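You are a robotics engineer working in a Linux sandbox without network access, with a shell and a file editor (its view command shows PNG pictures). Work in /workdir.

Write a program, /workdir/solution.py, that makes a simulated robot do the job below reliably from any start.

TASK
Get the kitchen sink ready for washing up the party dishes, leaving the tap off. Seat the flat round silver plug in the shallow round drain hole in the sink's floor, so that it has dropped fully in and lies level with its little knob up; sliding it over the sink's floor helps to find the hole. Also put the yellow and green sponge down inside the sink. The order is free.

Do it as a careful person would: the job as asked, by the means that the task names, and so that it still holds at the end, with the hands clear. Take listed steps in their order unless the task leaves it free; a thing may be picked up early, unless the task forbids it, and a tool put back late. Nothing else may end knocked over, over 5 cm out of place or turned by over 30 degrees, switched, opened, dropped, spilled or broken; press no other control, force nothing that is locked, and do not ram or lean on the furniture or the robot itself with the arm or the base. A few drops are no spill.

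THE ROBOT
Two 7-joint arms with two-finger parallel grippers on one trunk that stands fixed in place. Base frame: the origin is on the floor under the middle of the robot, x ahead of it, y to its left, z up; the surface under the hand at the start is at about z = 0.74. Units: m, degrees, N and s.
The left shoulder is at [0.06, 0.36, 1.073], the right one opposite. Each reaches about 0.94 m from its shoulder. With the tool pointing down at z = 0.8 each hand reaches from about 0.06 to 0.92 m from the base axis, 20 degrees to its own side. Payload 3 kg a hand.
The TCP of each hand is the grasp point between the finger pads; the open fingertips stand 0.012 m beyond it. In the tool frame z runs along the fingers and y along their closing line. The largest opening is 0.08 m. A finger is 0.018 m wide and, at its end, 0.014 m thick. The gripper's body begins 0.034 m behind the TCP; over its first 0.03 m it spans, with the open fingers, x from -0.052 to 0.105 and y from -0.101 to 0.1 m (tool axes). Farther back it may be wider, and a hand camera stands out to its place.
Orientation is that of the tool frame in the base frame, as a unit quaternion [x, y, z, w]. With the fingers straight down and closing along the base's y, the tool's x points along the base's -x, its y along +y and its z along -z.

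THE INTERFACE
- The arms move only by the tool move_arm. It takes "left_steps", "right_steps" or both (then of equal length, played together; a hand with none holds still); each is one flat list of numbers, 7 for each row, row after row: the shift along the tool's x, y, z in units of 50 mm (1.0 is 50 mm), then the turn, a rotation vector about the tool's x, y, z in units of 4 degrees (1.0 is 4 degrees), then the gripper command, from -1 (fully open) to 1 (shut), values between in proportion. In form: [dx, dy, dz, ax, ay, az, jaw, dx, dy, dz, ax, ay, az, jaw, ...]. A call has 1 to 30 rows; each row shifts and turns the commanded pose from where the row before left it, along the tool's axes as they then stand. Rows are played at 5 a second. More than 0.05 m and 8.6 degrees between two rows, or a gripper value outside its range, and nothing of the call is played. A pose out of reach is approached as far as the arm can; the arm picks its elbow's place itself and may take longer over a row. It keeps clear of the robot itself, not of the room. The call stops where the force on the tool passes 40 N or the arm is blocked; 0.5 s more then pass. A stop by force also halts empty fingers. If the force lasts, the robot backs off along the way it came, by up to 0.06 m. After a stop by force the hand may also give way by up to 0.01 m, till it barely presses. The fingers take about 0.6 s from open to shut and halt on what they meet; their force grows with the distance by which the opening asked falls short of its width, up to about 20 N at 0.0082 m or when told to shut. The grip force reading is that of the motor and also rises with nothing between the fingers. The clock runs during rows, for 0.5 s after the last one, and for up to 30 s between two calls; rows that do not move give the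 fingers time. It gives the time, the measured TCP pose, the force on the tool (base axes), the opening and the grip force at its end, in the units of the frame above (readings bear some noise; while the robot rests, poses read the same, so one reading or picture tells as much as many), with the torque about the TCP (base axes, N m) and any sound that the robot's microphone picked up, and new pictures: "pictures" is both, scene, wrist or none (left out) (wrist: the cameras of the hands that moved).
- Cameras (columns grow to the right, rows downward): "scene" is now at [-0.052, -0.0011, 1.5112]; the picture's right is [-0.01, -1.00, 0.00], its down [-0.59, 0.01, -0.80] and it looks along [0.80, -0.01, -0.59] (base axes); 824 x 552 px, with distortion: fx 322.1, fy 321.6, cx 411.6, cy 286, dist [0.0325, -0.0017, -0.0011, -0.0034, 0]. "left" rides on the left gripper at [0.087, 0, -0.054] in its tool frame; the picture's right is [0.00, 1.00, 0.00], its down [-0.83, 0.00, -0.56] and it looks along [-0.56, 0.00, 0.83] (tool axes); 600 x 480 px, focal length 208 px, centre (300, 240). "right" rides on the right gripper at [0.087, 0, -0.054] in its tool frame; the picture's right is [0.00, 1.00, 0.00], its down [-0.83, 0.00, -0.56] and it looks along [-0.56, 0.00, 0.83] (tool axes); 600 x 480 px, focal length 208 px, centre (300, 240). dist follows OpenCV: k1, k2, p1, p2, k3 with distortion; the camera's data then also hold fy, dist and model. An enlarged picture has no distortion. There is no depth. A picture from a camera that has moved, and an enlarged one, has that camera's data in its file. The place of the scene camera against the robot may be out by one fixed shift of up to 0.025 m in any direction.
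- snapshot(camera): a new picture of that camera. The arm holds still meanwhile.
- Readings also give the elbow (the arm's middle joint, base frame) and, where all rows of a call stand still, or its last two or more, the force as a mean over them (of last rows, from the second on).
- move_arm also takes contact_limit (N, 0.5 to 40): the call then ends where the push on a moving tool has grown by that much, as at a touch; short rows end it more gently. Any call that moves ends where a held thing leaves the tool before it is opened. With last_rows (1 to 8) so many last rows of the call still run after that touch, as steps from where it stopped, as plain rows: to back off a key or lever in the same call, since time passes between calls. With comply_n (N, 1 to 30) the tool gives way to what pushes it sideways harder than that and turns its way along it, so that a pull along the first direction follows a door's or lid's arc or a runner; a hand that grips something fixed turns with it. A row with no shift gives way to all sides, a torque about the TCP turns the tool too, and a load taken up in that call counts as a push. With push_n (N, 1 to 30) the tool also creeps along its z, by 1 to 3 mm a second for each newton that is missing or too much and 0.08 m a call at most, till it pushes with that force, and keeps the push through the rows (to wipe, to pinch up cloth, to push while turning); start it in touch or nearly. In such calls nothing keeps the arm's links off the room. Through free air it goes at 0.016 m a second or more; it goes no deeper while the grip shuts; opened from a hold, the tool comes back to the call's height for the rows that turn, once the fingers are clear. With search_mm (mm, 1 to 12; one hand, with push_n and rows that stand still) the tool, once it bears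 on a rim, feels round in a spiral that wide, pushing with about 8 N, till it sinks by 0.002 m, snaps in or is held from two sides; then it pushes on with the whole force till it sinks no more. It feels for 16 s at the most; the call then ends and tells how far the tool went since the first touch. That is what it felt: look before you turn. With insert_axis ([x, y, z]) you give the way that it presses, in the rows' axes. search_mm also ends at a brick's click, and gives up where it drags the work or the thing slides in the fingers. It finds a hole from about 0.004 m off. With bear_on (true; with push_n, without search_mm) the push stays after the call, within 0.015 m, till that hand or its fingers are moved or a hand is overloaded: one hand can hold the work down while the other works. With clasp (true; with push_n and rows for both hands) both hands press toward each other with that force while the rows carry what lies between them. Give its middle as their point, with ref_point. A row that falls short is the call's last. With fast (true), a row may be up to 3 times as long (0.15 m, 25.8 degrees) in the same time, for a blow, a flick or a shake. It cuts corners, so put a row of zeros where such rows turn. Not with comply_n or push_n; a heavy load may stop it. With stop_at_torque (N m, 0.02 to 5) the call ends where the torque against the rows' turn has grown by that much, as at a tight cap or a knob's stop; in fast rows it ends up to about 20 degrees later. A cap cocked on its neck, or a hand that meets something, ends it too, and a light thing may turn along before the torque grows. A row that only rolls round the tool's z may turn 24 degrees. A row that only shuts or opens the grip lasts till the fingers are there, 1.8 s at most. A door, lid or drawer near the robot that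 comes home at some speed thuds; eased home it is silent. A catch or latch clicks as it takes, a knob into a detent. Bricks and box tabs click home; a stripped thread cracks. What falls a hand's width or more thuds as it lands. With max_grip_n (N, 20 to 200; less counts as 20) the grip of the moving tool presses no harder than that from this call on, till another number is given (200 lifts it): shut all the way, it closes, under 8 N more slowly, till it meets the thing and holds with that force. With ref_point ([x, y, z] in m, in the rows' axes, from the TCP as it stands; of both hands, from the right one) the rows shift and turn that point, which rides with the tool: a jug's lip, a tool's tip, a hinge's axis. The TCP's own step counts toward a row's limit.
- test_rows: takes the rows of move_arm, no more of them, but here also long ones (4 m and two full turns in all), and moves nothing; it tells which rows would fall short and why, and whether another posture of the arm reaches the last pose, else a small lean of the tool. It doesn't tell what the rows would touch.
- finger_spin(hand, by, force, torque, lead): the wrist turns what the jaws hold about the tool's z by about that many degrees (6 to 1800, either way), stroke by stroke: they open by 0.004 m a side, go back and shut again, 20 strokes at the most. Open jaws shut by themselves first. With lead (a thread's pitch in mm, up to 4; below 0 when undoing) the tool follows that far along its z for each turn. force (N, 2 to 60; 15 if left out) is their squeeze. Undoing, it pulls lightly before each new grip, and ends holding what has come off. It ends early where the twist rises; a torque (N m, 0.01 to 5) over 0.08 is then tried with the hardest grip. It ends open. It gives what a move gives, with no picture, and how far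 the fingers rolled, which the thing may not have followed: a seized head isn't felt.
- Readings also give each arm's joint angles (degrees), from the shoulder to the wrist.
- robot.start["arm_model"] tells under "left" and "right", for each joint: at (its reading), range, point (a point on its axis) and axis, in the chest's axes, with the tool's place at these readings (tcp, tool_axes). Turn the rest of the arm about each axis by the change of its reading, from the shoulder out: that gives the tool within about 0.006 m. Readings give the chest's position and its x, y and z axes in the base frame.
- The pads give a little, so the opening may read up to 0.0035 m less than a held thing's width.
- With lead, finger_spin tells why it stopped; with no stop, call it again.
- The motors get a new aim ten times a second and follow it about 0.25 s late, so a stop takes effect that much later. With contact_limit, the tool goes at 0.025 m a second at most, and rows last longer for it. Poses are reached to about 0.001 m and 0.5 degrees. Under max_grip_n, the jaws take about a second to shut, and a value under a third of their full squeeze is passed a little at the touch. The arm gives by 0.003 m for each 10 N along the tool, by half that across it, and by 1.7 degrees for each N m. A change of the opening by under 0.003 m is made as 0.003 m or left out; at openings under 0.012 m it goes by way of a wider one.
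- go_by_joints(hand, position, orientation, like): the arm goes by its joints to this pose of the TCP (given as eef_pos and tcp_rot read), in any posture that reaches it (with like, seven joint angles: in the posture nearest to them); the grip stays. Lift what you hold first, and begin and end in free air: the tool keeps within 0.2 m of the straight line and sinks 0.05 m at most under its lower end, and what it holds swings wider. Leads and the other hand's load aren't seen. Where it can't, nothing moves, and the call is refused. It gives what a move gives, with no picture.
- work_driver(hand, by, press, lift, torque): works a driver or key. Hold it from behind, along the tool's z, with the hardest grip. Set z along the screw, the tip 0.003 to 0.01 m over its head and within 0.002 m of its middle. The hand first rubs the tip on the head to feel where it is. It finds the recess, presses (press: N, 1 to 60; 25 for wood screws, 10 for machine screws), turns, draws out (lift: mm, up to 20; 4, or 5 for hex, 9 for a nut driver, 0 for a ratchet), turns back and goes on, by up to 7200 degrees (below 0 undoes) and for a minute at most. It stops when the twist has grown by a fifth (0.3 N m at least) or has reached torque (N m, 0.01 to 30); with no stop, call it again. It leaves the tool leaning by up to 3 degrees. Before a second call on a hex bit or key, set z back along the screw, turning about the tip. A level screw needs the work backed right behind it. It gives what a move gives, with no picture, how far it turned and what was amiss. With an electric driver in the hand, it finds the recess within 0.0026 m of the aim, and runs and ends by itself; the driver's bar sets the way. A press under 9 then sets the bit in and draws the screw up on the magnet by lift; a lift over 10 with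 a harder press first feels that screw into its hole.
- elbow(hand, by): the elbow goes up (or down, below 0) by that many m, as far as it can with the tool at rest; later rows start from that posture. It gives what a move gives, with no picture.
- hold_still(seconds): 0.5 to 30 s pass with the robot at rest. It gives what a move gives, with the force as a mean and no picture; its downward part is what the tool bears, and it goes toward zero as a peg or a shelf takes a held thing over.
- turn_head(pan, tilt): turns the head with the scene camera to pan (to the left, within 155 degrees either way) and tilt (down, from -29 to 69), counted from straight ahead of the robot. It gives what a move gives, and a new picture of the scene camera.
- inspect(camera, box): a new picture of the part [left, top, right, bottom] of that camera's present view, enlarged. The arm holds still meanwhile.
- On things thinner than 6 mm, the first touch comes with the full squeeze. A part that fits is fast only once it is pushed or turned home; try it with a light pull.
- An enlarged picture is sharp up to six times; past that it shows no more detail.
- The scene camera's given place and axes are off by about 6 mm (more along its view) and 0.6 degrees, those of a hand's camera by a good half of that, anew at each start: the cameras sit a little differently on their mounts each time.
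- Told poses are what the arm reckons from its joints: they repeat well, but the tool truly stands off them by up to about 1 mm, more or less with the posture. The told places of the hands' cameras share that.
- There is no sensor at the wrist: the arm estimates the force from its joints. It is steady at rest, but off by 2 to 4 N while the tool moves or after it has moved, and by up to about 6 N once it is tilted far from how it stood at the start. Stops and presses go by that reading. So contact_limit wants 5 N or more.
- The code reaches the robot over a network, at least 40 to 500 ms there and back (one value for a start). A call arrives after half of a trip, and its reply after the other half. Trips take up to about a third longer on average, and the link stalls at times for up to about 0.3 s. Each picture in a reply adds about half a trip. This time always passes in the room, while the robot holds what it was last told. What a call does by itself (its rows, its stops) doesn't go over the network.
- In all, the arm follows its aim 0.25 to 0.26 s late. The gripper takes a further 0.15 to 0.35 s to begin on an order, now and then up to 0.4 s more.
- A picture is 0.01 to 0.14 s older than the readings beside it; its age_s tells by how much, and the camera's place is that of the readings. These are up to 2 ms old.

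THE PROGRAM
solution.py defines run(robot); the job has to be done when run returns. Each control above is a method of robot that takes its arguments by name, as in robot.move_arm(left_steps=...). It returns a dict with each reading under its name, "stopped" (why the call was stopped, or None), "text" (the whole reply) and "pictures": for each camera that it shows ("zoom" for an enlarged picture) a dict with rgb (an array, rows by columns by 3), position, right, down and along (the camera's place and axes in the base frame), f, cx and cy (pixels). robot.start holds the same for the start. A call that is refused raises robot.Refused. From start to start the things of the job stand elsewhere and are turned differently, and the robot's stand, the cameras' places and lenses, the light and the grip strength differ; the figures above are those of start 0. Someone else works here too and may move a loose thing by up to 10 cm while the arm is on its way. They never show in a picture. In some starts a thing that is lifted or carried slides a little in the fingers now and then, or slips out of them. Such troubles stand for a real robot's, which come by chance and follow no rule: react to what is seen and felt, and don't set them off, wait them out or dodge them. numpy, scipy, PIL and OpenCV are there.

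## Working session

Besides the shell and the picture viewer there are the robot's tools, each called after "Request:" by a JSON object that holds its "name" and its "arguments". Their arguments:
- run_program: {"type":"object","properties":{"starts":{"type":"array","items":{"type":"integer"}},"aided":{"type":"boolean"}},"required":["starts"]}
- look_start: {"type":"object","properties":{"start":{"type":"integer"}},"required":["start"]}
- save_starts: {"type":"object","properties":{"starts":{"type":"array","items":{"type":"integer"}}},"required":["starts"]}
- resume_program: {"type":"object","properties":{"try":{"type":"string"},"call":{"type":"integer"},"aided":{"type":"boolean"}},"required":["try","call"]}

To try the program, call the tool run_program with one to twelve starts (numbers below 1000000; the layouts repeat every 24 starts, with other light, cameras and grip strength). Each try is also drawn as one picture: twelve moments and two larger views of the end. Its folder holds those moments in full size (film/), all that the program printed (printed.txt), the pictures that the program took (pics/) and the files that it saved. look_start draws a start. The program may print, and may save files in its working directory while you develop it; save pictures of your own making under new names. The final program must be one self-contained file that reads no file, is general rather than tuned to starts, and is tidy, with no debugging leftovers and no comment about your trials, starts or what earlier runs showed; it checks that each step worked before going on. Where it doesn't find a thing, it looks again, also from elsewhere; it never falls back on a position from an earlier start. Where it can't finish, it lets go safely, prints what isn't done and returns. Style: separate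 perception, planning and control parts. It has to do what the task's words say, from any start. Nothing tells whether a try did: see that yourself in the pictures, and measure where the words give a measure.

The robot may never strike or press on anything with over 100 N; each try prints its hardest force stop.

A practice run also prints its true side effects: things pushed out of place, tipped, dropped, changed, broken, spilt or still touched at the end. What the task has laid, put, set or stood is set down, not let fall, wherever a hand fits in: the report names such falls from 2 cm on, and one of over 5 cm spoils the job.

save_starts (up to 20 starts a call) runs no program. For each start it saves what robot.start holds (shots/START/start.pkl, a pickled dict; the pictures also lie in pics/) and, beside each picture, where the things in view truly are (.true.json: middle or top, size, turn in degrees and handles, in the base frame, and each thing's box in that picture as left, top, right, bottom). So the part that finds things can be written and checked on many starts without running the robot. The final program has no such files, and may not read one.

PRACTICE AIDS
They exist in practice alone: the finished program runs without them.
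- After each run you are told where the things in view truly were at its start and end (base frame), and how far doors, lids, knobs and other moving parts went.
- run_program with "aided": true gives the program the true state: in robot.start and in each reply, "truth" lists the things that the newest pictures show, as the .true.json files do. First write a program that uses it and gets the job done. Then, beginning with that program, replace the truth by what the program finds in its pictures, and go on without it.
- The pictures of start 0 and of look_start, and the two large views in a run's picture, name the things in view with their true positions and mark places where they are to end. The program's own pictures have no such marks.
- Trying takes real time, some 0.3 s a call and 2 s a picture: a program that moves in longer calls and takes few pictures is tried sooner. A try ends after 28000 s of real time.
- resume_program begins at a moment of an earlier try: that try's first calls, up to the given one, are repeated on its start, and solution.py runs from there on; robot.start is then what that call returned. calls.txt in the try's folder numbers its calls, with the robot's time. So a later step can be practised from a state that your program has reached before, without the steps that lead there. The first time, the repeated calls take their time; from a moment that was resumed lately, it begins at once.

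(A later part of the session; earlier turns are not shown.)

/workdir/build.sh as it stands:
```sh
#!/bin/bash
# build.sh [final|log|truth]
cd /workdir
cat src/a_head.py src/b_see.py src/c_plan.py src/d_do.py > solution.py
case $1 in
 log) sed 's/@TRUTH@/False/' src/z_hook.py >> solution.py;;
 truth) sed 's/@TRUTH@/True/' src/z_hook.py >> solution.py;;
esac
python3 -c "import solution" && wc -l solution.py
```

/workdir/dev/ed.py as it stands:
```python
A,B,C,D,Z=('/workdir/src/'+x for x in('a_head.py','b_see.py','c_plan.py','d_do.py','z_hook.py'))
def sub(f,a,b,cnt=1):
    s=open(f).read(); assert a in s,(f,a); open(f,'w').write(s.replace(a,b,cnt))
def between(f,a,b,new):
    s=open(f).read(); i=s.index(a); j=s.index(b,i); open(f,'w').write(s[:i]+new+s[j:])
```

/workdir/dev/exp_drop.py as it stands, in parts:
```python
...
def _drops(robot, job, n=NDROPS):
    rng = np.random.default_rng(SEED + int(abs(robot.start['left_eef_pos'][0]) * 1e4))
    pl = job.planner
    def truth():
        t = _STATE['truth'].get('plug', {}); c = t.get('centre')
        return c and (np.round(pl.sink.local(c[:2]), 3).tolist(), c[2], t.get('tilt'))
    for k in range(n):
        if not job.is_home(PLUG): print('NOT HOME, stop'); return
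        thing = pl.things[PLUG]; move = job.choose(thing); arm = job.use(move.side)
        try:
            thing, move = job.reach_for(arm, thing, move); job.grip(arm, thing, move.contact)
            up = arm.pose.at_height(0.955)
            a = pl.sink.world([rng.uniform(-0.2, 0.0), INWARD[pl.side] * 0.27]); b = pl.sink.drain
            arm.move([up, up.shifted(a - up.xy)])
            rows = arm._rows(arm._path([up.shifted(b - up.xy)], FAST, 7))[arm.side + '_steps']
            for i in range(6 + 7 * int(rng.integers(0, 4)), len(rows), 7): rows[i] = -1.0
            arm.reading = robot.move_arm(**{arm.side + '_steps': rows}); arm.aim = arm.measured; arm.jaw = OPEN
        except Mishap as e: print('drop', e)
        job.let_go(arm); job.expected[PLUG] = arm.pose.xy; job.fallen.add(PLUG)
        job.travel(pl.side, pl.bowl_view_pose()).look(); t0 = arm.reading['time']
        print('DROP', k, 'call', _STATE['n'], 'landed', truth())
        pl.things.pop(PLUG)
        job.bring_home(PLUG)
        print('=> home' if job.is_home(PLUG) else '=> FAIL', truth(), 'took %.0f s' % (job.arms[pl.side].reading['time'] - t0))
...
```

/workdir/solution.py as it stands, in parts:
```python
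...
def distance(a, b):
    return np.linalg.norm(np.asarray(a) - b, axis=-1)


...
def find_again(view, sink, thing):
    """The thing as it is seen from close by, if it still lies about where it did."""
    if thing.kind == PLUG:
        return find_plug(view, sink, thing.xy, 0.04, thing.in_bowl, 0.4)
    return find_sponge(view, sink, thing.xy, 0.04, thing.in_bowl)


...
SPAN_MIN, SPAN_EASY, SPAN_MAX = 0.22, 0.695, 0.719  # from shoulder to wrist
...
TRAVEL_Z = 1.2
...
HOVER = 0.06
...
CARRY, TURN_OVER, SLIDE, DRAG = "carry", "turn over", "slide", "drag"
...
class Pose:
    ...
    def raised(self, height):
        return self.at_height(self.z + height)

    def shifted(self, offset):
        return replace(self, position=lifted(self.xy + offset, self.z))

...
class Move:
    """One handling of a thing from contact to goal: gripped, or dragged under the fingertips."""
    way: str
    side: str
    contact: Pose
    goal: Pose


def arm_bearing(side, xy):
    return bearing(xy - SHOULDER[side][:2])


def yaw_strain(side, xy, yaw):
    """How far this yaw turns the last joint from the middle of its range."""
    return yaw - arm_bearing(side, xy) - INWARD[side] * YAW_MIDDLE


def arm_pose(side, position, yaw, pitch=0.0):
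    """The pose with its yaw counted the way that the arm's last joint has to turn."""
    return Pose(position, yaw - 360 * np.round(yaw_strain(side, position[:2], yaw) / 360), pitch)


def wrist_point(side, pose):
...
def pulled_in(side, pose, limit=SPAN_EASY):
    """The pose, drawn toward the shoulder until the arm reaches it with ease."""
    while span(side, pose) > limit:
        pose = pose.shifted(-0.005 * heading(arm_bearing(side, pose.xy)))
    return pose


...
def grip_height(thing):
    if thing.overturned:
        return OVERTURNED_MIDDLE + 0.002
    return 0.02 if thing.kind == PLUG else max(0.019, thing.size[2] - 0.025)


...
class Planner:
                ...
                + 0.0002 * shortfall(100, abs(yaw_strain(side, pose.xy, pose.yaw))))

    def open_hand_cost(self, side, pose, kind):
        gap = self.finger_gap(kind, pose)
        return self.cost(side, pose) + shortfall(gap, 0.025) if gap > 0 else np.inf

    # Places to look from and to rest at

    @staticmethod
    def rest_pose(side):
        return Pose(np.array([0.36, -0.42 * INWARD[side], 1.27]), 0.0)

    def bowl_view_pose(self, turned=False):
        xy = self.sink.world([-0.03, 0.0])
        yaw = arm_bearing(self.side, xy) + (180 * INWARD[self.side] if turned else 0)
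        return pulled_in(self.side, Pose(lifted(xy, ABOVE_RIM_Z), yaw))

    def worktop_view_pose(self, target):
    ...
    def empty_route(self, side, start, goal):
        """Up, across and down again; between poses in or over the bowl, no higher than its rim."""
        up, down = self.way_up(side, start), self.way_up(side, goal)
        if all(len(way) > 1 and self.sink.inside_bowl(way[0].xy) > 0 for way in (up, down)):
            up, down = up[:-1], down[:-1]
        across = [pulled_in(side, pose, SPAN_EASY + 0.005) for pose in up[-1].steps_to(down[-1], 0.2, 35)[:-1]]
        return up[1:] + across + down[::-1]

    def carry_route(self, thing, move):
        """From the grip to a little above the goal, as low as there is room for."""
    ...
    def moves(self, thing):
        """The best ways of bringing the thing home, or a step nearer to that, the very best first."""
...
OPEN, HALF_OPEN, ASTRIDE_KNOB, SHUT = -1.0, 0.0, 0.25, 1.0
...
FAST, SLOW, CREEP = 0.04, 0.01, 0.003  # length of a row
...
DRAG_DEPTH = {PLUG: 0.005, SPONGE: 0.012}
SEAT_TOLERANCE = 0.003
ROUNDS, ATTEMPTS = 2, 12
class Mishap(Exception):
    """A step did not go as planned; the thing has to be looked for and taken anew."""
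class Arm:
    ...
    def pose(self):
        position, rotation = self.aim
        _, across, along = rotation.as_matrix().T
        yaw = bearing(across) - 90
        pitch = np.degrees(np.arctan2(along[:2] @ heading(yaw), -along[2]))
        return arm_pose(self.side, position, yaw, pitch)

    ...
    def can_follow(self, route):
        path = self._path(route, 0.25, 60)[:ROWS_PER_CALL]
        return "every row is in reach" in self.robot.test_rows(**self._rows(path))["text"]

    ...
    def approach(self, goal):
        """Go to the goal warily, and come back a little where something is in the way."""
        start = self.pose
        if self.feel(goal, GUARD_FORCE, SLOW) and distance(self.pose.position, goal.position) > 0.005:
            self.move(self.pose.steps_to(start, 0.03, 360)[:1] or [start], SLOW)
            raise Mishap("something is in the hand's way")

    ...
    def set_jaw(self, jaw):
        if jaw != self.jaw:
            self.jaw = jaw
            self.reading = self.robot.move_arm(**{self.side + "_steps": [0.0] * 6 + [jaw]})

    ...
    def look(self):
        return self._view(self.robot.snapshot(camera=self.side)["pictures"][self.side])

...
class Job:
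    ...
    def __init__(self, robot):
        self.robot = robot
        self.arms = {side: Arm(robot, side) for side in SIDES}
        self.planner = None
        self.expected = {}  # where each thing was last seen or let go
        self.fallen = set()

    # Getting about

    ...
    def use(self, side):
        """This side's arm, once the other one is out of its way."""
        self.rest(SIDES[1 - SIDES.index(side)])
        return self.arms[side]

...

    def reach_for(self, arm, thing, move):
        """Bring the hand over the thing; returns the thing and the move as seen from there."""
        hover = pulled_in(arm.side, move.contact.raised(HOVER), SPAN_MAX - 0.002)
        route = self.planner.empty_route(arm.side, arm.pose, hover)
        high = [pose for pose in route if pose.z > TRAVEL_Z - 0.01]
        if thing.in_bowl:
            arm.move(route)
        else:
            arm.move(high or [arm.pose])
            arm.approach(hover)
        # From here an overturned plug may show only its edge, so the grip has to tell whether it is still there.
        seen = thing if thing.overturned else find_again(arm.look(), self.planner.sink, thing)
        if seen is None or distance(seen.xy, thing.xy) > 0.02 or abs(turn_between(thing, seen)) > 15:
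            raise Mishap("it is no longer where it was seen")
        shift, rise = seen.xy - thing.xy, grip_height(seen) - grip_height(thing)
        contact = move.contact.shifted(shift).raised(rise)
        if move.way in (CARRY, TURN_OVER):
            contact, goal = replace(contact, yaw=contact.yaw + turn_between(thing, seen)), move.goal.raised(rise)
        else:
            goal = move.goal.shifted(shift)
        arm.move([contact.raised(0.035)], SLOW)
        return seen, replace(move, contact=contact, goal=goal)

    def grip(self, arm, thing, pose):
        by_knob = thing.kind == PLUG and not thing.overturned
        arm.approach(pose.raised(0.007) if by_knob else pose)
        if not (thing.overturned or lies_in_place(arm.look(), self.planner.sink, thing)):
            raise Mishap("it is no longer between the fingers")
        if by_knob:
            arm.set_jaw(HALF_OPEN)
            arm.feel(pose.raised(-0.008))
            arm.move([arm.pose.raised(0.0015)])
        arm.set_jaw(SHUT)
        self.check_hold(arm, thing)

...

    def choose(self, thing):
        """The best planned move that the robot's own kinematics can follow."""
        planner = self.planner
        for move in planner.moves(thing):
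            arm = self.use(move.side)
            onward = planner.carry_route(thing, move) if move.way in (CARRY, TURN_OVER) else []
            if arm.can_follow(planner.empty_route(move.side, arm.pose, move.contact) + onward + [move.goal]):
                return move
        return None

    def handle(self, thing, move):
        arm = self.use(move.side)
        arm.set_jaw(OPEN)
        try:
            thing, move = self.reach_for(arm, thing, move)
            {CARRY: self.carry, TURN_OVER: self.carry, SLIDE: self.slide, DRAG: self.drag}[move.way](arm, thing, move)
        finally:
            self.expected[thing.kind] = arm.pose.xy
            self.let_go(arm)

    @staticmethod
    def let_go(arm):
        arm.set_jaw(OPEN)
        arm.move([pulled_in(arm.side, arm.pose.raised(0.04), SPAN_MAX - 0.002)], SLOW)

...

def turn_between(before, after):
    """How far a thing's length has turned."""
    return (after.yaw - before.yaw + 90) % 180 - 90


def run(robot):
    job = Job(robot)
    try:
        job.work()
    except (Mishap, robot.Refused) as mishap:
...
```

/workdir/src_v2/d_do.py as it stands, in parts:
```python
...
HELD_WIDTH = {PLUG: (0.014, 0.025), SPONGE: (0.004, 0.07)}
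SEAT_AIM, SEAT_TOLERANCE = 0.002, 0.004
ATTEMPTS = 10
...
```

```bash
cd /workdir && python3 - <<'EOF'
import sys; sys.path.insert(0,'dev')
from ed import *
sub(C,'''    contact: Pose
    goal: Pose

''','''    contact: Pose
    goal: Pose

    def is_like(self, other):
        a, b = self.contact, other.contact
        return ((self.way, self.side, a.pitch) == (other.way, other.side, b.pitch)
                and distance(a.xy, b.xy) < 0.02 and abs(a.yaw - b.yaw) < 40)

    def following(self, before, after):
        """The same move for a thing that is now seen a little elsewhere."""
        shift, rise = after.xy - before.xy, grip_height(after) - grip_height(before)
        contact = self.contact.shifted(shift).raised(rise)
        if self.way in (CARRY, TURN_OVER):
            turned = replace(contact, yaw=contact.yaw + turn_between(before, after))
            return replace(self, contact=turned, goal=self.goal.raised(rise))
        return replace(self, contact=contact, goal=self.goal.shifted(shift))

''')
sub(D,'''def turn_between(before, after):
    """How far a thing's length has turned."""
    return (after.yaw - before.yaw + 90) % 180 - 90


''','')
s=open(A).read().rstrip('\n')
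open(A,'w').write(s+'''


def turn_between(before, after):
    """How far a thing's length has turned."""
    return (after.yaw - before.yaw + 90) % 180 - 90


''')
between(D,"    def reach_for(","    def grip(self",'''    def hover_over(self, thing, move):
        """Bring the open hand over the thing; returns the thing as seen from there."""
        arm = self.use(move.side)
        arm.set_jaw(OPEN)
        hover = pulled_in(arm.side, move.contact.raised(HOVER), SPAN_MAX - 0.002)
        route = self.planner.empty_route(arm.side, arm.pose, hover)
        if thing.in_bowl:
            arm.move(route)
        else:
            arm.move([pose for pose in route if pose.z > TRAVEL_Z - 0.01] or [arm.pose])
            arm.approach(hover)
        # From here an overturned plug may show only its edge, so the grip has to tell whether it is still there.
        seen = thing if thing.overturned else find_again(arm.look(), self.planner.sink, thing)
        if seen is None or distance(seen.xy, thing.xy) > 0.02 or abs(turn_between(thing, seen)) > 15:
            raise Mishap("it is no longer where it was seen")
        return seen

    def reach_for(self, thing, move):
        """The thing and the move as they prove from close by; a move that proves too far is planned anew."""
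        for _ in range(3):
            seen = self.hover_over(thing, move)
            thing, move = seen, move.following(thing, seen)
            if self.arms[move.side].can_follow([move.contact]):
                return thing, move
            move = self.choose(thing)
            if move is None:
                break
        raise Mishap("it lies too far away")

''')
between(D,"    def choose(self","    @staticmethod\n    def let_go",'''    def choose(self, thing):
        """The best planned move that the arm can follow; one that was tried twice here gives way to others."""
        planner = self.planner
        for move in sorted(planner.moves(thing), key=lambda move: sum(map(move.is_like, self.tried)) // 2):
            arm = self.use(move.side)
            onward = planner.carry_route(thing, move) if move.way in (CARRY, TURN_OVER) else []
            if arm.can_follow(planner.empty_route(move.side, arm.pose, move.contact) + onward + [move.goal]):
                self.tried.append(move)
                return move
        return None

    def handle(self, thing, move):
        thing, move = self.reach_for(thing, move)
        arm = self.arms[move.side]
        try:
            arm.move([move.contact.raised(0.035)], SLOW)
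            {CARRY: self.carry, TURN_OVER: self.carry, SLIDE: self.slide, DRAG: self.drag}[move.way](arm, thing, move)
        finally:
            self.expected[thing.kind] = arm.pose.xy
            self.let_go(arm)

''')
sub(D,"        self.fallen = set()\n","        self.fallen = set()\n        self.tried = []\n")
sub(D,"SEAT_TOLERANCE = 0.003","SEAT_TOLERANCE = 0.002")
EOF
sed -i 's/thing, move = job.reach_for(arm, thing, move); job.grip/thing, move = job.reach_for(thing, move); job.grip/' dev/exp_drop.py
./build.sh log; sed -n '/^def turn_between/,+8p' solution.py
```

```text
1395 solution.py
def turn_between(before, after):
    """How far a thing's length has turned."""
    return (after.yaw - before.yaw + 90) % 180 - 90


# ------------------------------------------------------------------------------------------------
# Perception
# ------------------------------------------------------------------------------------------------
```

Request:
{"name": "run_program", "arguments": {"starts": [402,411,426,450,474,498], "aided": true}}

```text
start 402: the program ran to its end; ended at 265 s after 120 calls; force stops 0; side effects: none; picture: runs/034_start402/film.png
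truly, at the start (base frame, m): plug middle [0.931, -0.047, 0.923], turned 98.0 degrees; kitchen sink plug hole top [0.823, -0.39, 0.74], turned -90.0 degrees; sponge middle [0.778, 0.208, 0.926]; sink bowl inside top [0.793, -0.39, 0.74], turned -90.0 degrees; induction plate heat dial middle [0.577, 0.36, 0.947], turned to 210.0 degrees (shut 210.0, open 0.0)
truly, at the end (base frame, m): plug middle [0.823, -0.391, 0.753], turned 103.0 degrees; kitchen sink plug hole top [0.823, -0.39, 0.74], turned -90.0 degrees; sponge middle [0.797, -0.526, 0.756]; sink bowl inside top [0.793, -0.39, 0.74], turned -90.0 degrees; induction plate heat dial middle [0.577, 0.36, 0.947], turned to 210.0 degrees (shut 210.0, open 0.0)
truly, parts that move: induction plate heat dial turns from 210 (shut) to 0 (open) degrees: 210 at the start, 210 to 210 on the way, 210 at the end; tap lever turns from 0 (shut) to 40 (open) degrees: 0 at the start, 0 to 0 on the way, 0 at the end; tap spout turns from 0 (shut) to 60 (open) degrees: 60 at the start, 60 to 60 on the way, 60 at the end; top left drawer slides from 0 (shut) to 475 (open) mm: 0 at the start, 0 to 0 on the way, 0 at the end; second left drawer slides from 0 (shut) to 475 (open) mm: 0 at the start, 0 to 0 on the way, 0 at the end; right sink cupboard door turns from 0 (shut) to 94 (open) degrees: 0 at the start, 0 to 0 on the way, 0 at the end
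The plug is seated in the drain and the sponge lies in the sink.

start 411: the program ran to its end; ended at 232 s after 136 calls; force stops 0; side effects: none; picture: runs/034_start411/film.png
truly, at the start (base frame, m): plug middle [0.63, -0.008, 0.923], turned 180.0 degrees; kitchen sink plug hole top [0.823, -0.39, 0.74], turned -90.0 degrees; sponge middle [0.77, -0.077, 0.928]; sink bowl inside top [0.793, -0.39, 0.74], turned -90.0 degrees; induction plate heat dial middle [0.577, 0.36, 0.947], turned to 210.0 degrees (shut 210.0, open 0.0); saucepan lid middle [0.773, 0.44, 1.09], turned -150.0 degrees
truly, at the end (base frame, m): plug middle [0.826, -0.389, 0.753], turned 173.0 degrees; kitchen sink plug hole top [0.823, -0.39, 0.74], turned -90.0 degrees; sponge middle [0.795, -0.531, 0.756]; sink bowl inside top [0.793, -0.39, 0.74], turned -90.0 degrees; induction plate heat dial middle [0.577, 0.36, 0.947], turned to 210.0 degrees (shut 210.0, open 0.0)
truly, parts that move: induction plate heat dial turns from 210 (shut) to 0 (open) degrees: 210 at the start, 210 to 210 on the way, 210 at the end; tap lever turns from 0 (shut) to 40 (open) degrees: 0 at the start, 0 to 0 on the way, 0 at the end; tap spout turns from 0 (shut) to 60 (open) degrees: 60 at the start, 60 to 60 on the way, 60 at the end; top left drawer slides from 0 (shut) to 475 (open) mm: 0 at the start, 0 to 0 on the way, 0 at the end; second left drawer slides from 0 (shut) to 475 (open) mm: 0 at the start, 0 to 0 on the way, 0 at the end; right sink cupboard door turns from 0 (shut) to 94 (open) degrees: 0 at the start, 0 to 0 on the way, 0 at the end
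Trying the plug again: it slipped out of the fingers.
Trying the plug again: it slipped out of the fingers.
The plug is seated in the drain and the sponge lies in the sink.

start 426: the program ran to its end; ended at 255 s after 142 calls; force stops 0; side effects: none; picture: runs/034_start426/film.png
truly, at the start (base frame, m): plug middle [0.931, -0.047, 0.923], turned 98.0 degrees; kitchen sink plug hole top [0.823, -0.39, 0.74], turned -90.0 degrees; sponge middle [0.778, 0.208, 0.926]; sink bowl inside top [0.793, -0.39, 0.74], turned -90.0 degrees; induction plate heat dial middle [0.577, 0.36, 0.947], turned to 210.0 degrees (shut 210.0, open 0.0)
truly, at the end (base frame, m): plug middle [0.824, -0.39, 0.753], turned 102.0 degrees; kitchen sink plug hole top [0.823, -0.39, 0.74], turned -90.0 degrees; sponge middle [0.792, -0.518, 0.756]; sink bowl inside top [0.793, -0.39, 0.74], turned -90.0 degrees; induction plate heat dial middle [0.577, 0.36, 0.947], turned to 210.0 degrees (shut 210.0, open 0.0)
truly, parts that move: induction plate heat dial turns from 210 (shut) to 0 (open) degrees: 210 at the start, 210 to 210 on the way, 210 at the end; tap lever turns from 0 (shut) to 40 (open) degrees: 0 at the start, 0 to 0 on the way, 0 at the end; tap spout turns from 0 (shut) to 60 (open) degrees: 60 at the start, 60 to 60 on the way, 60 at the end; top left drawer slides from 0 (shut) to 475 (open) mm: 0 at the start, 0 to 0 on the way, 0 at the end; second left drawer slides from 0 (shut) to 475 (open) mm: 0 at the start, 0 to 0 on the way, 0 at the end; right sink cupboard door turns from 0 (shut) to 94 (open) degrees: 0 at the start, 0 to 0 on the way, 0 at the end
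The plug is seated in the drain and the sponge lies in the sink.

start 450: the program ran to its end; ended at 222 s after 117 calls; force stops 0; side effects: none; picture: runs/034_start450/film.png
truly, at the start (base frame, m): plug middle [0.931, -0.047, 0.923], turned 98.0 degrees; kitchen sink plug hole top [0.823, -0.39, 0.74], turned -90.0 degrees; sponge middle [0.778, 0.208, 0.926]; sink bowl inside top [0.793, -0.39, 0.74], turned -90.0 degrees; induction plate heat dial middle [0.577, 0.36, 0.947], turned to 210.0 degrees (shut 210.0, open 0.0); saucepan lid middle [0.773, 0.44, 1.09], turned -150.0 degrees; saucepan middle [0.701, 0.398, 1.024], turned -150.0 degrees; induction plate middle [0.753, 0.44, 0.942], turned -90.0 degrees
truly, at the end (base frame, m): plug middle [0.822, -0.39, 0.753], turned 89.0 degrees; kitchen sink plug hole top [0.823, -0.39, 0.74], turned -90.0 degrees; sponge middle [0.797, -0.521, 0.756]; sink bowl inside top [0.793, -0.39, 0.74], turned -90.0 degrees; induction plate heat dial middle [0.577, 0.36, 0.947], turned to 210.0 degrees (shut 210.0, open 0.0)
truly, parts that move: induction plate heat dial turns from 210 (shut) to 0 (open) degrees: 210 at the start, 210 to 210 on the way, 210 at the end; tap lever turns from 0 (shut) to 40 (open) degrees: 0 at the start, 0 to 0 on the way, 0 at the end; tap spout turns from 0 (shut) to 60 (open) degrees: 60 at the start, 60 to 60 on the way, 60 at the end; top left drawer slides from 0 (shut) to 475 (open) mm: 0 at the start, 0 to 0 on the way, 0 at the end; second left drawer slides from 0 (shut) to 475 (open) mm: 0 at the start, 0 to 0 on the way, 0 at the end; right sink cupboard door turns from 0 (shut) to 94 (open) degrees: 0 at the start, 0 to 0 on the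 way, 0 at the end
The plug is seated in the drain and the sponge lies in the sink.

start 474: the program ran to its end; ended at 251 s after 141 calls; force stops 0; side effects: none; picture: runs/034_start474/film.png
truly, at the start (base frame, m): plug middle [0.931, -0.047, 0.923], turned 98.0 degrees; kitchen sink plug hole top [0.823, -0.39, 0.74], turned -90.0 degrees; sponge middle [0.778, 0.208, 0.926]; sink bowl inside top [0.793, -0.39, 0.74], turned -90.0 degrees; induction plate heat dial middle [0.577, 0.36, 0.947], turned to 210.0 degrees (shut 210.0, open 0.0); saucepan middle [0.701, 0.398, 1.024], turned -150.0 degrees; saucepan lid middle [0.773, 0.44, 1.09], turned -150.0 degrees; induction plate middle [0.753, 0.44, 0.942], turned -90.0 degrees; dish cloth middle [0.958, 0.11, 0.913], its own corners [[0.882, 0.187, 0.911], [0.881, 0.18, 0.913], [0.885, 0.181, 0.914], [0.889, 0.184, 0.916]], 27% lying open; top left drawer middle [0.725, 0.303, 0.778], slid to 0.0 (shut 0.0, open 0.475)
truly, at the end (base frame, m): plug middle [0.824, -0.39, 0.753], turned 100.0 degrees; kitchen sink plug hole top [0.823, -0.39, 0.74], turned -90.0 degrees; sponge middle [0.791, -0.528, 0.756]; sink bowl inside top [0.793, -0.39, 0.74], turned -90.0 degrees; induction plate heat dial middle [0.577, 0.36, 0.947], turned to 210.0 degrees (shut 210.0, open 0.0)
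truly, parts that move: induction plate heat dial turns from 210 (shut) to 0 (open) degrees: 210 at the start, 210 to 210 on the way, 210 at the end; top left drawer slides from 0 (shut) to 475 (open) mm: 0 at the start, 0 to 0 on the way, 0 at the end; tap lever turns from 0 (shut) to 40 (open) degrees: 0 at the start, 0 to 0 on the way, 0 at the end; tap spout turns from 0 (shut) to 60 (open) degrees: 60 at the start, 60 to 60 on the way, 60 at the end; second left drawer slides from 0 (shut) to 475 (open) mm: 0 at the start, 0 to 0 on the way, 0 at the end; right sink cupboard door turns from 0 (shut) to 94 (open) degrees: 0 at the start, 0 to 0 on the way, 0 at the end
The plug is seated in the drain and the sponge lies in the sink.

start 498: the program ran to its end; ended at 247 s after 121 calls; force stops 0; side effects: none; picture: runs/034_start498/film.png
truly, at the start (base frame, m): plug middle [0.931, -0.047, 0.923], turned 98.0 degrees; kitchen sink plug hole top [0.823, -0.39, 0.74], turned -90.0 degrees; sponge middle [0.778, 0.208, 0.926]; sink bowl inside top [0.793, -0.39, 0.74], turned -90.0 degrees; induction plate heat dial middle [0.577, 0.36, 0.947], turned to 210.0 degrees (shut 210.0, open 0.0); saucepan lid middle [0.773, 0.44, 1.09], turned -150.0 degrees; saucepan middle [0.701, 0.398, 1.024], turned -150.0 degrees; induction plate middle [0.753, 0.44, 0.942], turned -90.0 degrees
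truly, at the end (base frame, m): plug middle [0.823, -0.391, 0.753], turned 95.0 degrees; kitchen sink plug hole top [0.823, -0.39, 0.74], turned -90.0 degrees; sponge middle [0.793, -0.522, 0.756]; sink bowl inside top [0.793, -0.39, 0.74], turned -90.0 degrees; induction plate heat dial middle [0.577, 0.36, 0.947], turned to 210.0 degrees (shut 210.0, open 0.0)
truly, parts that move: induction plate heat dial turns from 210 (shut) to 0 (open) degrees: 210 at the start, 210 to 210 on the way, 210 at the end; tap lever turns from 0 (shut) to 40 (open) degrees: 0 at the start, 0 to 0 on the way, 0 at the end; tap spout turns from 0 (shut) to 60 (open) degrees: 60 at the start, 60 to 60 on the way, 60 at the end; top left drawer slides from 0 (shut) to 475 (open) mm: 0 at the start, 0 to 0 on the way, 0 at the end; second left drawer slides from 0 (shut) to 475 (open) mm: 0 at the start, 0 to 0 on the way, 0 at the end; right sink cupboard door turns from 0 (shut) to 94 (open) degrees: 0 at the start, 0 to 0 on the way, 0 at the end
Trying the plug again: it is no longer where it was seen.
The plug is seated in the drain and the sponge lies in the sink.
```

```bash
cd /workdir && ./build.sh final && wc -l solution.py && awk 'length>120' solution.py | wc -l && python -m pyflakes solution.py 2>&1 | head; python -c "import ast;ast.parse(open('solution.py').read())"; grep -n -i "debug\|trial\|start [0-9]\|run 0\|TODO\|open(\|pickle\|truth" solution.py | head
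```

```text
1314 solution.py
1314 solution.py
0
python3.13: No module named pyflakes
```

```bash
cd /workdir && cat runs/034_start411/trace.txt | cut -c1-220 | head -120
```

```text
  #1 t3.6 l rows 15  -> [0.3595, 0.4206, 1.2702] w 0.0800 F [-0.2, 0.6, 0.5] E [-0.1, 0.41, 1.35] 
  #2 t6.2 r rows 10  -> [0.3598, -0.4202, 1.2697] w 0.0800 F [-1.0, 0.3, 1.1] E [-0.1, -0.33, 1.36] 
    see #3 plug top r0.750 [ 6.543e-01 -6.000e-04] err [24.3, 7.4] true [0.63, -0.008, 0.923] tilt 0 top None
    see #3 sponge top r0.750 [ 0.7933 -0.0724] err [23.3, 4.6] yaw 2 h 0.032 true [0.77, -0.077, 0.928] tilt None top 0.945
  #4 t13.3 r rows 19  -> [0.7692, -0.3905, 0.9999] w 0.0800 F [-0.4, 0.9, 1.2] E [0.3, -0.38, 1.29] 
    see drain [ 0.823  -0.3897] err [-0.   0.3]
    see #7 plug zoom bowl None true [0.63, -0.008, 0.923] tilt 0 top None
    see #7 sponge bowl r0.260 None true [0.77, -0.077, 0.928] tilt None top 0.945
  #8 t22.3 r rows 30  -> [0.7625, -0.3895, 0.9996] w 0.0800 F [-1.5, 0.9, 0.7] E [0.29, -0.43, 1.29] 
  #9 t23.3 r rows 2  -> [0.7626, -0.3891, 1.0001] w 0.0800 F [-1.4, 0.0, 0.4] E [0.29, -0.43, 1.29] 
    see drain [ 0.8203 -0.3903] err [-2.7 -0.3]
  #12 t30.4 r rows 30  -> [0.6002, -0.0693, 1.2001] w 0.0800 F [-0.2, 0.4, 0.5] E [0.19, -0.32, 1.37] 
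  #13 t31.5 r rows 3  -> [0.5864, -0.0421, 1.2005] w 0.0800 F [-0.5, 0.0, 0.8] E [0.19, -0.31, 1.37] 
    see #15 plug zoom top (array([ 0.6289, -0.009 ]), False, np.float64(0.0)) err [-1.1, -1.0] true [0.63, -0.008, 0.923] tilt 0 top None
    see #15 sponge top r0.350 [ 0.7633 -0.0773] err [-6.7, -0.3] yaw 1 h 0.032 true [0.77, -0.077, 0.928] tilt None top 0.945
MOVE plug right carry [ 0.629 -0.009  0.93 ] y47 p0 -> [ 0.822 -0.39   0.76 ] y45 p0 gaps 0.047 0.050
  #17 t35.0 r rows 4  -> [0.6301, -0.0086, 1.1998] w 0.0800 F [-1.1, 0.8, 0.4] E [0.25, -0.29, 1.33] 
  #18 t44.2 r rows 22 12 -> [0.6296, -0.0085, 0.9902] w 0.0800 F [-0.8, -0.8, 1.9] E [0.27, -0.3, 1.32] 
    see #19 plug top r0.040 [ 0.6296 -0.0121] err [-0.4, -4.1] true [0.63, -0.008, 0.923] tilt 0 top None
  #21 t45.8 r rows 4  -> [0.6299, -0.0121, 0.9655] w 0.0800 F [-1.6, 0.5, 1.4] E [0.28, -0.3, 1.31] 
  #22 t47.7 r rows 4 12 -> [0.6303, -0.0115, 0.9377] w 0.0800 F [-1.1, 0.3, 1.6] E [0.29, -0.3, 1.3] 
    see #23 plug top r0.007 [ 0.6251 -0.0166] err [-4.9, -8.6] true [0.63, -0.008, 0.923] tilt 0 top None
    in place plug True err [-0.4, -4.1] true [0.63, -0.008, 0.923] tilt 0 top None
  #24 t49.1 r rows 1  -> [0.6303, -0.0116, 0.9378] w 0.0400 F [-1.2, 0.5, 1.7] E [0.29, -0.3, 1.3] 
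  #25 t50.9 r rows 7 6 -> [0.63, -0.0114, 0.9289] w 0.0400 F [-1.4, 0.9, 1.1] E [0.29, -0.3, 1.3] stopped in row 6 (right hand): the force on the tool changed by as much as was asked; the 
  #26 t52.1 r rows 4 6 -> [0.63, -0.0116, 0.9288] w 0.0400 F [-1.2, 0.7, 0.6] E [0.29, -0.3, 1.3] stopped in row 3 (right hand): the force on the tool changed by as much as was asked; the 
  #27 t53.1 r rows 2  -> [0.6302, -0.0118, 0.9301] w 0.0400 F [-1.1, 0.8, 0.5] E [0.29, -0.3, 1.3] 
  #28 t54.3 r rows 1  -> [0.6301, -0.0118, 0.9302] w 0.0198 F [-1.4, 0.9, 0.7] E [0.29, -0.3, 1.3] 
  #29 t56.1 r rows 6  -> [0.6294, -0.0124, 0.9775] w 0.0198 F [-1.3, 0.2, 0.0] E [0.27, -0.3, 1.31] 
  #30 t57.7 r rows 17  -> [0.7139, -0.1786, 0.9767] w 0.0000 F [1.0, 0.3, 0.0] E [0.29, -0.35, 1.31] stopped in row 5 (right hand): the held thing left the tool; the commanded pose is now the
  #31 t59.1 r rows 1  -> [0.7142, -0.1785, 0.9765] w 0.0800 F [0.4, -0.8, 0.2] E [0.29, -0.35, 1.31] 
  #32 t60.7 r rows 5  -> [0.7133, -0.1786, 1.0168] w 0.0800 F [-0.8, 0.4, -0.9] E [0.28, -0.35, 1.32] 
Trying the plug again: it slipped out of the fingers.
  #33 t64.3 r rows 15  -> [0.7618, -0.3901, 1.0004] w 0.0800 F [-0.6, -0.8, 1.8] E [0.29, -0.39, 1.3] 
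    see drain [ 0.8206 -0.39  ] err [-2.4 -0. ]
    see #36 plug zoom bowl None true [0.682, -0.113, 0.926] tilt 4 top None
    see #36 sponge bowl r0.260 None true [0.77, -0.077, 0.928] tilt None top 0.945
  #37 t73.3 r rows 30  -> [0.7609, -0.3906, 0.9996] w 0.0800 F [-0.5, -0.1, -0.1] E [0.29, -0.45, 1.28] 
  #38 t74.3 r rows 2  -> [0.7609, -0.3905, 0.9997] w 0.0800 F [-1.0, -0.1, 1.2] E [0.29, -0.46, 1.28] 
    see drain [ 0.8216 -0.3905] err [-1.4 -0.5]
    see #40 sponge bowl r0.260 None true [0.77, -0.077, 0.928] tilt None top 0.945
  #41 t83.1 r rows 30  -> [0.6522, -0.0422, 1.1995] w 0.0800 F [-0.5, 0.0, 0.4] E [0.26, -0.3, 1.33] 
  #42 t84.3 r rows 3  -> [0.6429, -0.0113, 1.1998] w 0.0800 F [-0.1, 0.1, 0.7] E [0.26, -0.28, 1.32] 
    see #44 plug zoom top (array([ 0.6817, -0.1103]), False, np.float64(0.0)) err [-0.3, 2.7] true [0.682, -0.113, 0.926] tilt 4 top None
    see #44 sponge top r0.350 [ 0.7646 -0.0763] err [-5.4, 0.7] yaw 1 h 0.032 true [0.77, -0.077, 0.928] tilt None top 0.945
MOVE plug right carry [ 0.682 -0.11   0.933] y37 p0 -> [ 0.822 -0.391  0.76 ] y30 p0 gaps 0.050 0.050
  #46 t87.1 r rows 4  -> [0.6816, -0.1109, 1.1994] w 0.0800 F [-0.5, 1.1, 0.2] E [0.26, -0.32, 1.33] 
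  #47 t96.3 r rows 22 12 -> [0.6815, -0.1108, 0.9911] w 0.0800 F [-1.1, 1.4, 0.7] E [0.28, -0.33, 1.32] 
    see #48 plug top r0.040 [ 0.6787 -0.1133] err [-3.3, -0.3] true [0.682, -0.113, 0.926] tilt 4 top None
  #50 t98.0 r rows 4  -> [0.6786, -0.1139, 0.9666] w 0.0800 F [-0.6, -0.4, 0.7] E [0.28, -0.33, 1.31] 
  #51 t99.0 r rows 2  -> [0.6786, -0.1126, 0.9686] w 0.0800 F [-0.8, -0.8, 0.6] E [0.28, -0.33, 1.31] 
  #52 t100.8 r rows 4 12 -> [0.6788, -0.1129, 0.9402] w 0.0800 F [-0.1, -1.2, 0.7] E [0.29, -0.33, 1.3] 
    see #53 plug top r0.007 [ 0.6732 -0.1171] err [-8.8, -4.1] true [0.682, -0.113, 0.926] tilt 4 top None
    in place plug True err [-3.3, -0.3] true [0.682, -0.113, 0.926] tilt 4 top None
  #54 t102.4 r rows 1  -> [0.6789, -0.1129, 0.9404] w 0.0400 F [-0.1, -1.2, 0.6] E [0.29, -0.33, 1.3] 
  #55 t104.2 r rows 7 6 -> [0.6789, -0.1131, 0.9322] w 0.0400 F [0.3, -0.5, 1.3] E [0.29, -0.33, 1.3] stopped in row 6 (right hand): the force on the tool changed by as much as was asked; the 
  #56 t105.3 r rows 4 6 -> [0.6789, -0.1131, 0.9321] w 0.0400 F [0.0, -0.8, 1.5] E [0.29, -0.33, 1.3] stopped in row 3 (right hand): the force on the tool changed by as much as was asked; the 
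  #57 t106.3 r rows 2  -> [0.6787, -0.1131, 0.9332] w 0.0400 F [-0.2, -0.5, 0.8] E [0.29, -0.33, 1.3] 
  #58 t107.5 r rows 1  -> [0.6787, -0.1132, 0.9334] w 0.0198 F [0.2, -0.6, 1.3] E [0.29, -0.33, 1.3] 
  #59 t109.1 r rows 6  -> [0.6784, -0.1132, 0.9796] w 0.0000 F [-1.5, -1.0, 0.2] E [0.28, -0.33, 1.32] stopped in row 6 (right hand): the held thing left the tool; the commanded pose is now the
  #60 t110.5 r rows 1  -> [0.6783, -0.1132, 0.9795] w 0.0800 F [-1.3, -1.0, 0.3] E [0.28, -0.33, 1.32] 
  #61 t112.3 r rows 6  -> [0.6783, -0.1129, 1.02] w 0.0800 F [-0.3, -0.1, 0.2] E [0.26, -0.33, 1.33] 
Trying the plug again: it slipped out of the fingers.
  #62 t114.8 r rows 9  -> [0.6045, -0.1428, 1.1996] w 0.0800 F [0.4, 0.4, 0.1] E [0.16, -0.33, 1.38] 
    see #64 plug zoom top (array([ 0.6786, -0.1145]), False, np.float64(0.0)) err [-2.4, -0.5] true [0.681, -0.114, 0.926] tilt 4 top None
    see #64 sponge top r0.350 [ 0.7637 -0.0801] err [-6.3, -3.1] yaw 0 h 0.032 true [0.77, -0.077, 0.928] tilt None top 0.945
MOVE plug right carry [ 0.679 -0.114  0.933] y22 p0 -> [ 0.822 -0.391  0.76 ] y15 p0 gaps 0.050 0.050
  #66 t117.5 r rows 3  -> [0.6789, -0.1145, 1.2002] w 0.0800 F [-0.9, 0.2, 0.9] E [0.25, -0.32, 1.33] 
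  #67 t126.7 r rows 22 12 -> [0.6788, -0.1147, 0.9926] w 0.0800 F [-0.9, -0.1, 1.3] E [0.27, -0.33, 1.32] 
    see #68 plug top r0.040 [ 0.6753 -0.1155] err [-5.7, -1.5] true [0.681, -0.114, 0.926] tilt 4 top None
  #70 t128.4 r rows 4  -> [0.676, -0.1153, 0.9674] w 0.0800 F [-0.9, -0.4, 1.0] E [0.28, -0.33, 1.32] 
  #71 t130.3 r rows 4 12 -> [0.6754, -0.1158, 0.9395] w 0.0800 F [-0.5, 0.1, 1.0] E [0.28, -0.33, 1.31] 
    see #72 plug top r0.007 [ 0.6696 -0.1189] err [-11.4, -4.9] true [0.681, -0.114, 0.926] tilt 4 top None
    in place plug True err [-5.7, -1.5] true [0.681, -0.114, 0.926] tilt 4 top None
  #73 t131.7 r rows 1  -> [0.6753, -0.1158, 0.9396] w 0.0400 F [-0.3, 0.1, 1.0] E [0.28, -0.33, 1.31] 
  #74 t133.4 r rows 7 6 -> [0.6754, -0.1157, 0.932] w 0.0400 F [0.1, -0.1, 1.4] E [0.29, -0.33, 1.31] stopped in row 6 (right hand): the force on the tool changed by as much as was asked; the 
  #75 t134.6 r rows 4 6 -> [0.6754, -0.1158, 0.932] w 0.0400 F [-0.1, -0.2, 1.6] E [0.29, -0.33, 1.31] stopped in row 3 (right hand): the force on the tool changed by as much as was asked; the 
  #76 t135.6 r rows 2  -> [0.6753, -0.1153, 0.933] w 0.0400 F [0.1, 0.0, 1.4] E [0.29, -0.33, 1.31] 
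  #77 t136.8 r rows 1  -> [0.6753, -0.1154, 0.9331] w 0.0201 F [0.1, -0.1, 1.4] E [0.29, -0.33, 1.31] 
  #78 t138.6 r rows 6  -> [0.6751, -0.115, 0.9767] w 0.0201 F [-0.6, 0.1, -0.1] E [0.27, -0.33, 1.32] 
  #79 t142.0 r rows 14  -> [0.8209, -0.3899, 0.7847] w 0.0198 F [-1.0, 0.1, -0.2] E [0.37, -0.41, 1.15] 
  #80 t144.5 r rows 13 6 -> [0.8211, -0.3904, 0.762] w 0.0198 F [-1.5, 0.9, 1.4] E [0.38, -0.41, 1.14] stopped in row 10 (right hand): the force on the tool changed by as much as was asked; the
  #81 t145.7 r rows 5 6 -> [0.8214, -0.3902, 0.7617] w 0.0198 F [-1.1, 1.3, 1.2] E [0.38, -0.41, 1.13] stopped in row 3 (right hand): the force on the tool changed by as much as was asked; the 
  #82 t146.9 r rows 3 12 -> [0.8217, -0.3903, 0.7606] w 0.0198 F [-4.7, 0.5, 8.6] E [0.38, -0.41, 1.13] 
  #83 t149.1 r rows 1  -> [0.8217, -0.3902, 0.7606] w 0.0797 F [-0.9, 1.2, 1.3] E [0.38, -0.41, 1.13] 
  #84 t150.9 r rows 6  -> [0.8208, -0.3902, 0.7962] w 0.0797 F [-1.0, 0.2, -0.9] E [0.37, -0.41, 1.16] 
  #85 t153.9 r rows 12  -> [0.7613, -0.3906, 1.0005] w 0.0797 F [-0.3, 0.5, -0.4] E [0.29, -0.4, 1.3] 
    see drain None err None
    see #88 plug zoom bowl (array([ 0.8244, -0.3889]), False, np.float64(0.0)) err [-2.6, 0.1] true [0.827, -0.389, 0.753] tilt 0 top None
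    see #88 sponge bowl r0.260 None true [0.77, -0.077, 0.928] tilt None top 0.945
MOVE plug right slide [ 0.824 -0.389  0.76 ] y0 p0 -> [ 0.822 -0.391  0.76 ] y0 p0 gaps 0.050 0.050
  #90 t157.3 r rows 9  -> [0.8241, -0.3886, 0.8196] w 0.0797 F [-0.7, -0.2, 0.9] E [0.37, -0.4, 1.17] 
    see #91 plug bowl r0.040 [ 0.8235 -0.3874] err [-3.5, 1.6] true [0.827, -0.389, 0.753] tilt 0 top None
  #93 t159.0 r rows 4  -> [0.8227, -0.387, 0.7949] w 0.0797 F [-0.1, -0.4, 1.1] E [0.37, -0.4, 1.16] 
  #94 t160.9 r rows 4 12 -> [0.8233, -0.3873, 0.7674] w 0.0797 F [-0.9, -0.2, 0.5] E [0.38, -0.4, 1.14] 
    see #95 plug bowl r0.007 [ 0.8171 -0.3876] err [-9.9, 1.4] true [0.827, -0.389, 0.753] tilt 0 top None
    in place plug True err [-3.5, 1.6] true [0.827, -0.389, 0.753] tilt 0 top None
  #96 t162.3 r rows 1  -> [0.8233, -0.3873, 0.7673] w 0.0397 F [-0.6, -0.3, 0.4] E [0.38, -0.4, 1.14] 
  #97 t164.1 r rows 7 6 -> [0.8229, -0.3872, 0.7591] w 0.0397 F [-0.1, -0.3, 0.4] E [0.38, -0.4, 1.13] stopped in row 6 (right hand): the force on the tool changed by as much as was asked; the 
  #98 t165.2 r rows 4 6 -> [0.8228, -0.3873, 0.7592] w 0.0397 F [0.0, -0.5, 0.7] E [0.38, -0.4, 1.13] stopped in row 3 (right hand): the force on the tool changed by as much as was asked; the 
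  #99 t166.2 r rows 2  -> [0.8228, -0.3872, 0.7601] w 0.0397 F [0.2, -0.5, 0.3] E [0.38, -0.4, 1.13] 
  #100 t167.4 r rows 1  -> [0.8228, -0.3872, 0.7601] w 0.0195 F [0.1, -0.5, 0.6] E [0.38, -0.4, 1.13] 
  #101 t168.3 r rows 2  -> [0.8212, -0.3892, 0.7602] w 0.0195 F [0.5, 0.3, 0.3] E [0.38, -0.4, 1.14] 
  #102 t169.5 r rows 4 6 -> [0.8212, -0.3895, 0.7602] w 0.0195 F [0.1, -0.6, 0.5] E [0.38, -0.4, 1.14] stopped in row 3 (right hand): the force on the tool changed by as much as was asked; the 
  #103 t170.6 r rows 4 6 -> [0.8213, -0.3895, 0.7602] w 0.0195 F [0.2, -0.2, 0.5] E [0.38, -0.4, 1.14] stopped in row 3 (right hand): the force on the tool changed by as much as was asked; the 
  #104 t171.8 r rows 3 12 -> [0.8216, -0.3895, 0.7601] w 0.0195 F [-4.0, -0.1, 8.6] E [0.38, -0.4, 1.14] 
  #105 t173.6 r rows 1  -> [0.8215, -0.3894, 0.7601] w 0.0800 F [0.6, -0.5, -0.1] E [0.38, -0.4, 1.14] 
  #106 t175.4 r rows 6  -> [0.8215, -0.3894, 0.795] w 0.0800 F [-0.5, -0.5, 0.3] E [0.37, -0.4, 1.16] 
  #107 t178.0 r rows 10  -> [0.7619, -0.39, 0.9992] w 0.0800 F [-0.6, 1.0, -0.1] E [0.29, -0.4, 1.3] 
    see drain None err None
    see #110 plug zoom bowl (array([ 0.8228, -0.3893]), False, np.float64(0.0)) err [-3.2, -0.3] true [0.826, -0.389, 0.753] tilt 0 top None
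    see #110 sponge bowl r0.260 None true [0.77, -0.077, 0.928] tilt None top 0.945
  #111 t182.7 r rows 15  -> [0.6904, -0.1094, 1.1995] w 0.0800 F [-1.0, 0.1, 1.1] E [0.26, -0.31, 1.32] 
    see #112 sponge top r0.350 [ 0.7661 -0.0794] err [-3.9, -2.4] yaw 0 h 0.032 true [0.77, -0.077, 0.928] tilt None top 0.945
MOVE sponge right carry [ 0.766 -0.079  0.929] y61 p0 -> [ 0.792 -0.521  0.759] y-75 p0 gaps 0.046 0.033
  #114 t185.3 r rows 7  -> [0.7071, -0.1028, 1.1993] w 0.0800 F [-0.3, 0.3, 0.1] E [0.29, -0.31, 1.3] 
  #115 t186.3 r rows 2  -> [0.7059, -0.104, 1.2004] w 0.0800 F [-0.2, 0.1, 0.1] E [0.28, -0.31, 1.3] 
  #116 t196.1 r rows 24 12 -> [0.7665, -0.0802, 0.9885] w 0.0800 F [0.2, 0.9, 0.7] E [0.34, -0.3, 1.23] 
    see #117 sponge top r0.040 [ 0.7653 -0.0864] err [-4.7, -9.4] yaw -1 h 0.032 true [0.77, -0.077, 0.928] tilt None top 0.945
  #119 t197.7 r rows 4  -> [0.7653, -0.0874, 0.964] w 0.0800 F [-0.4, 0.9, -0.6] E [0.34, -0.3, 1.23] 
```

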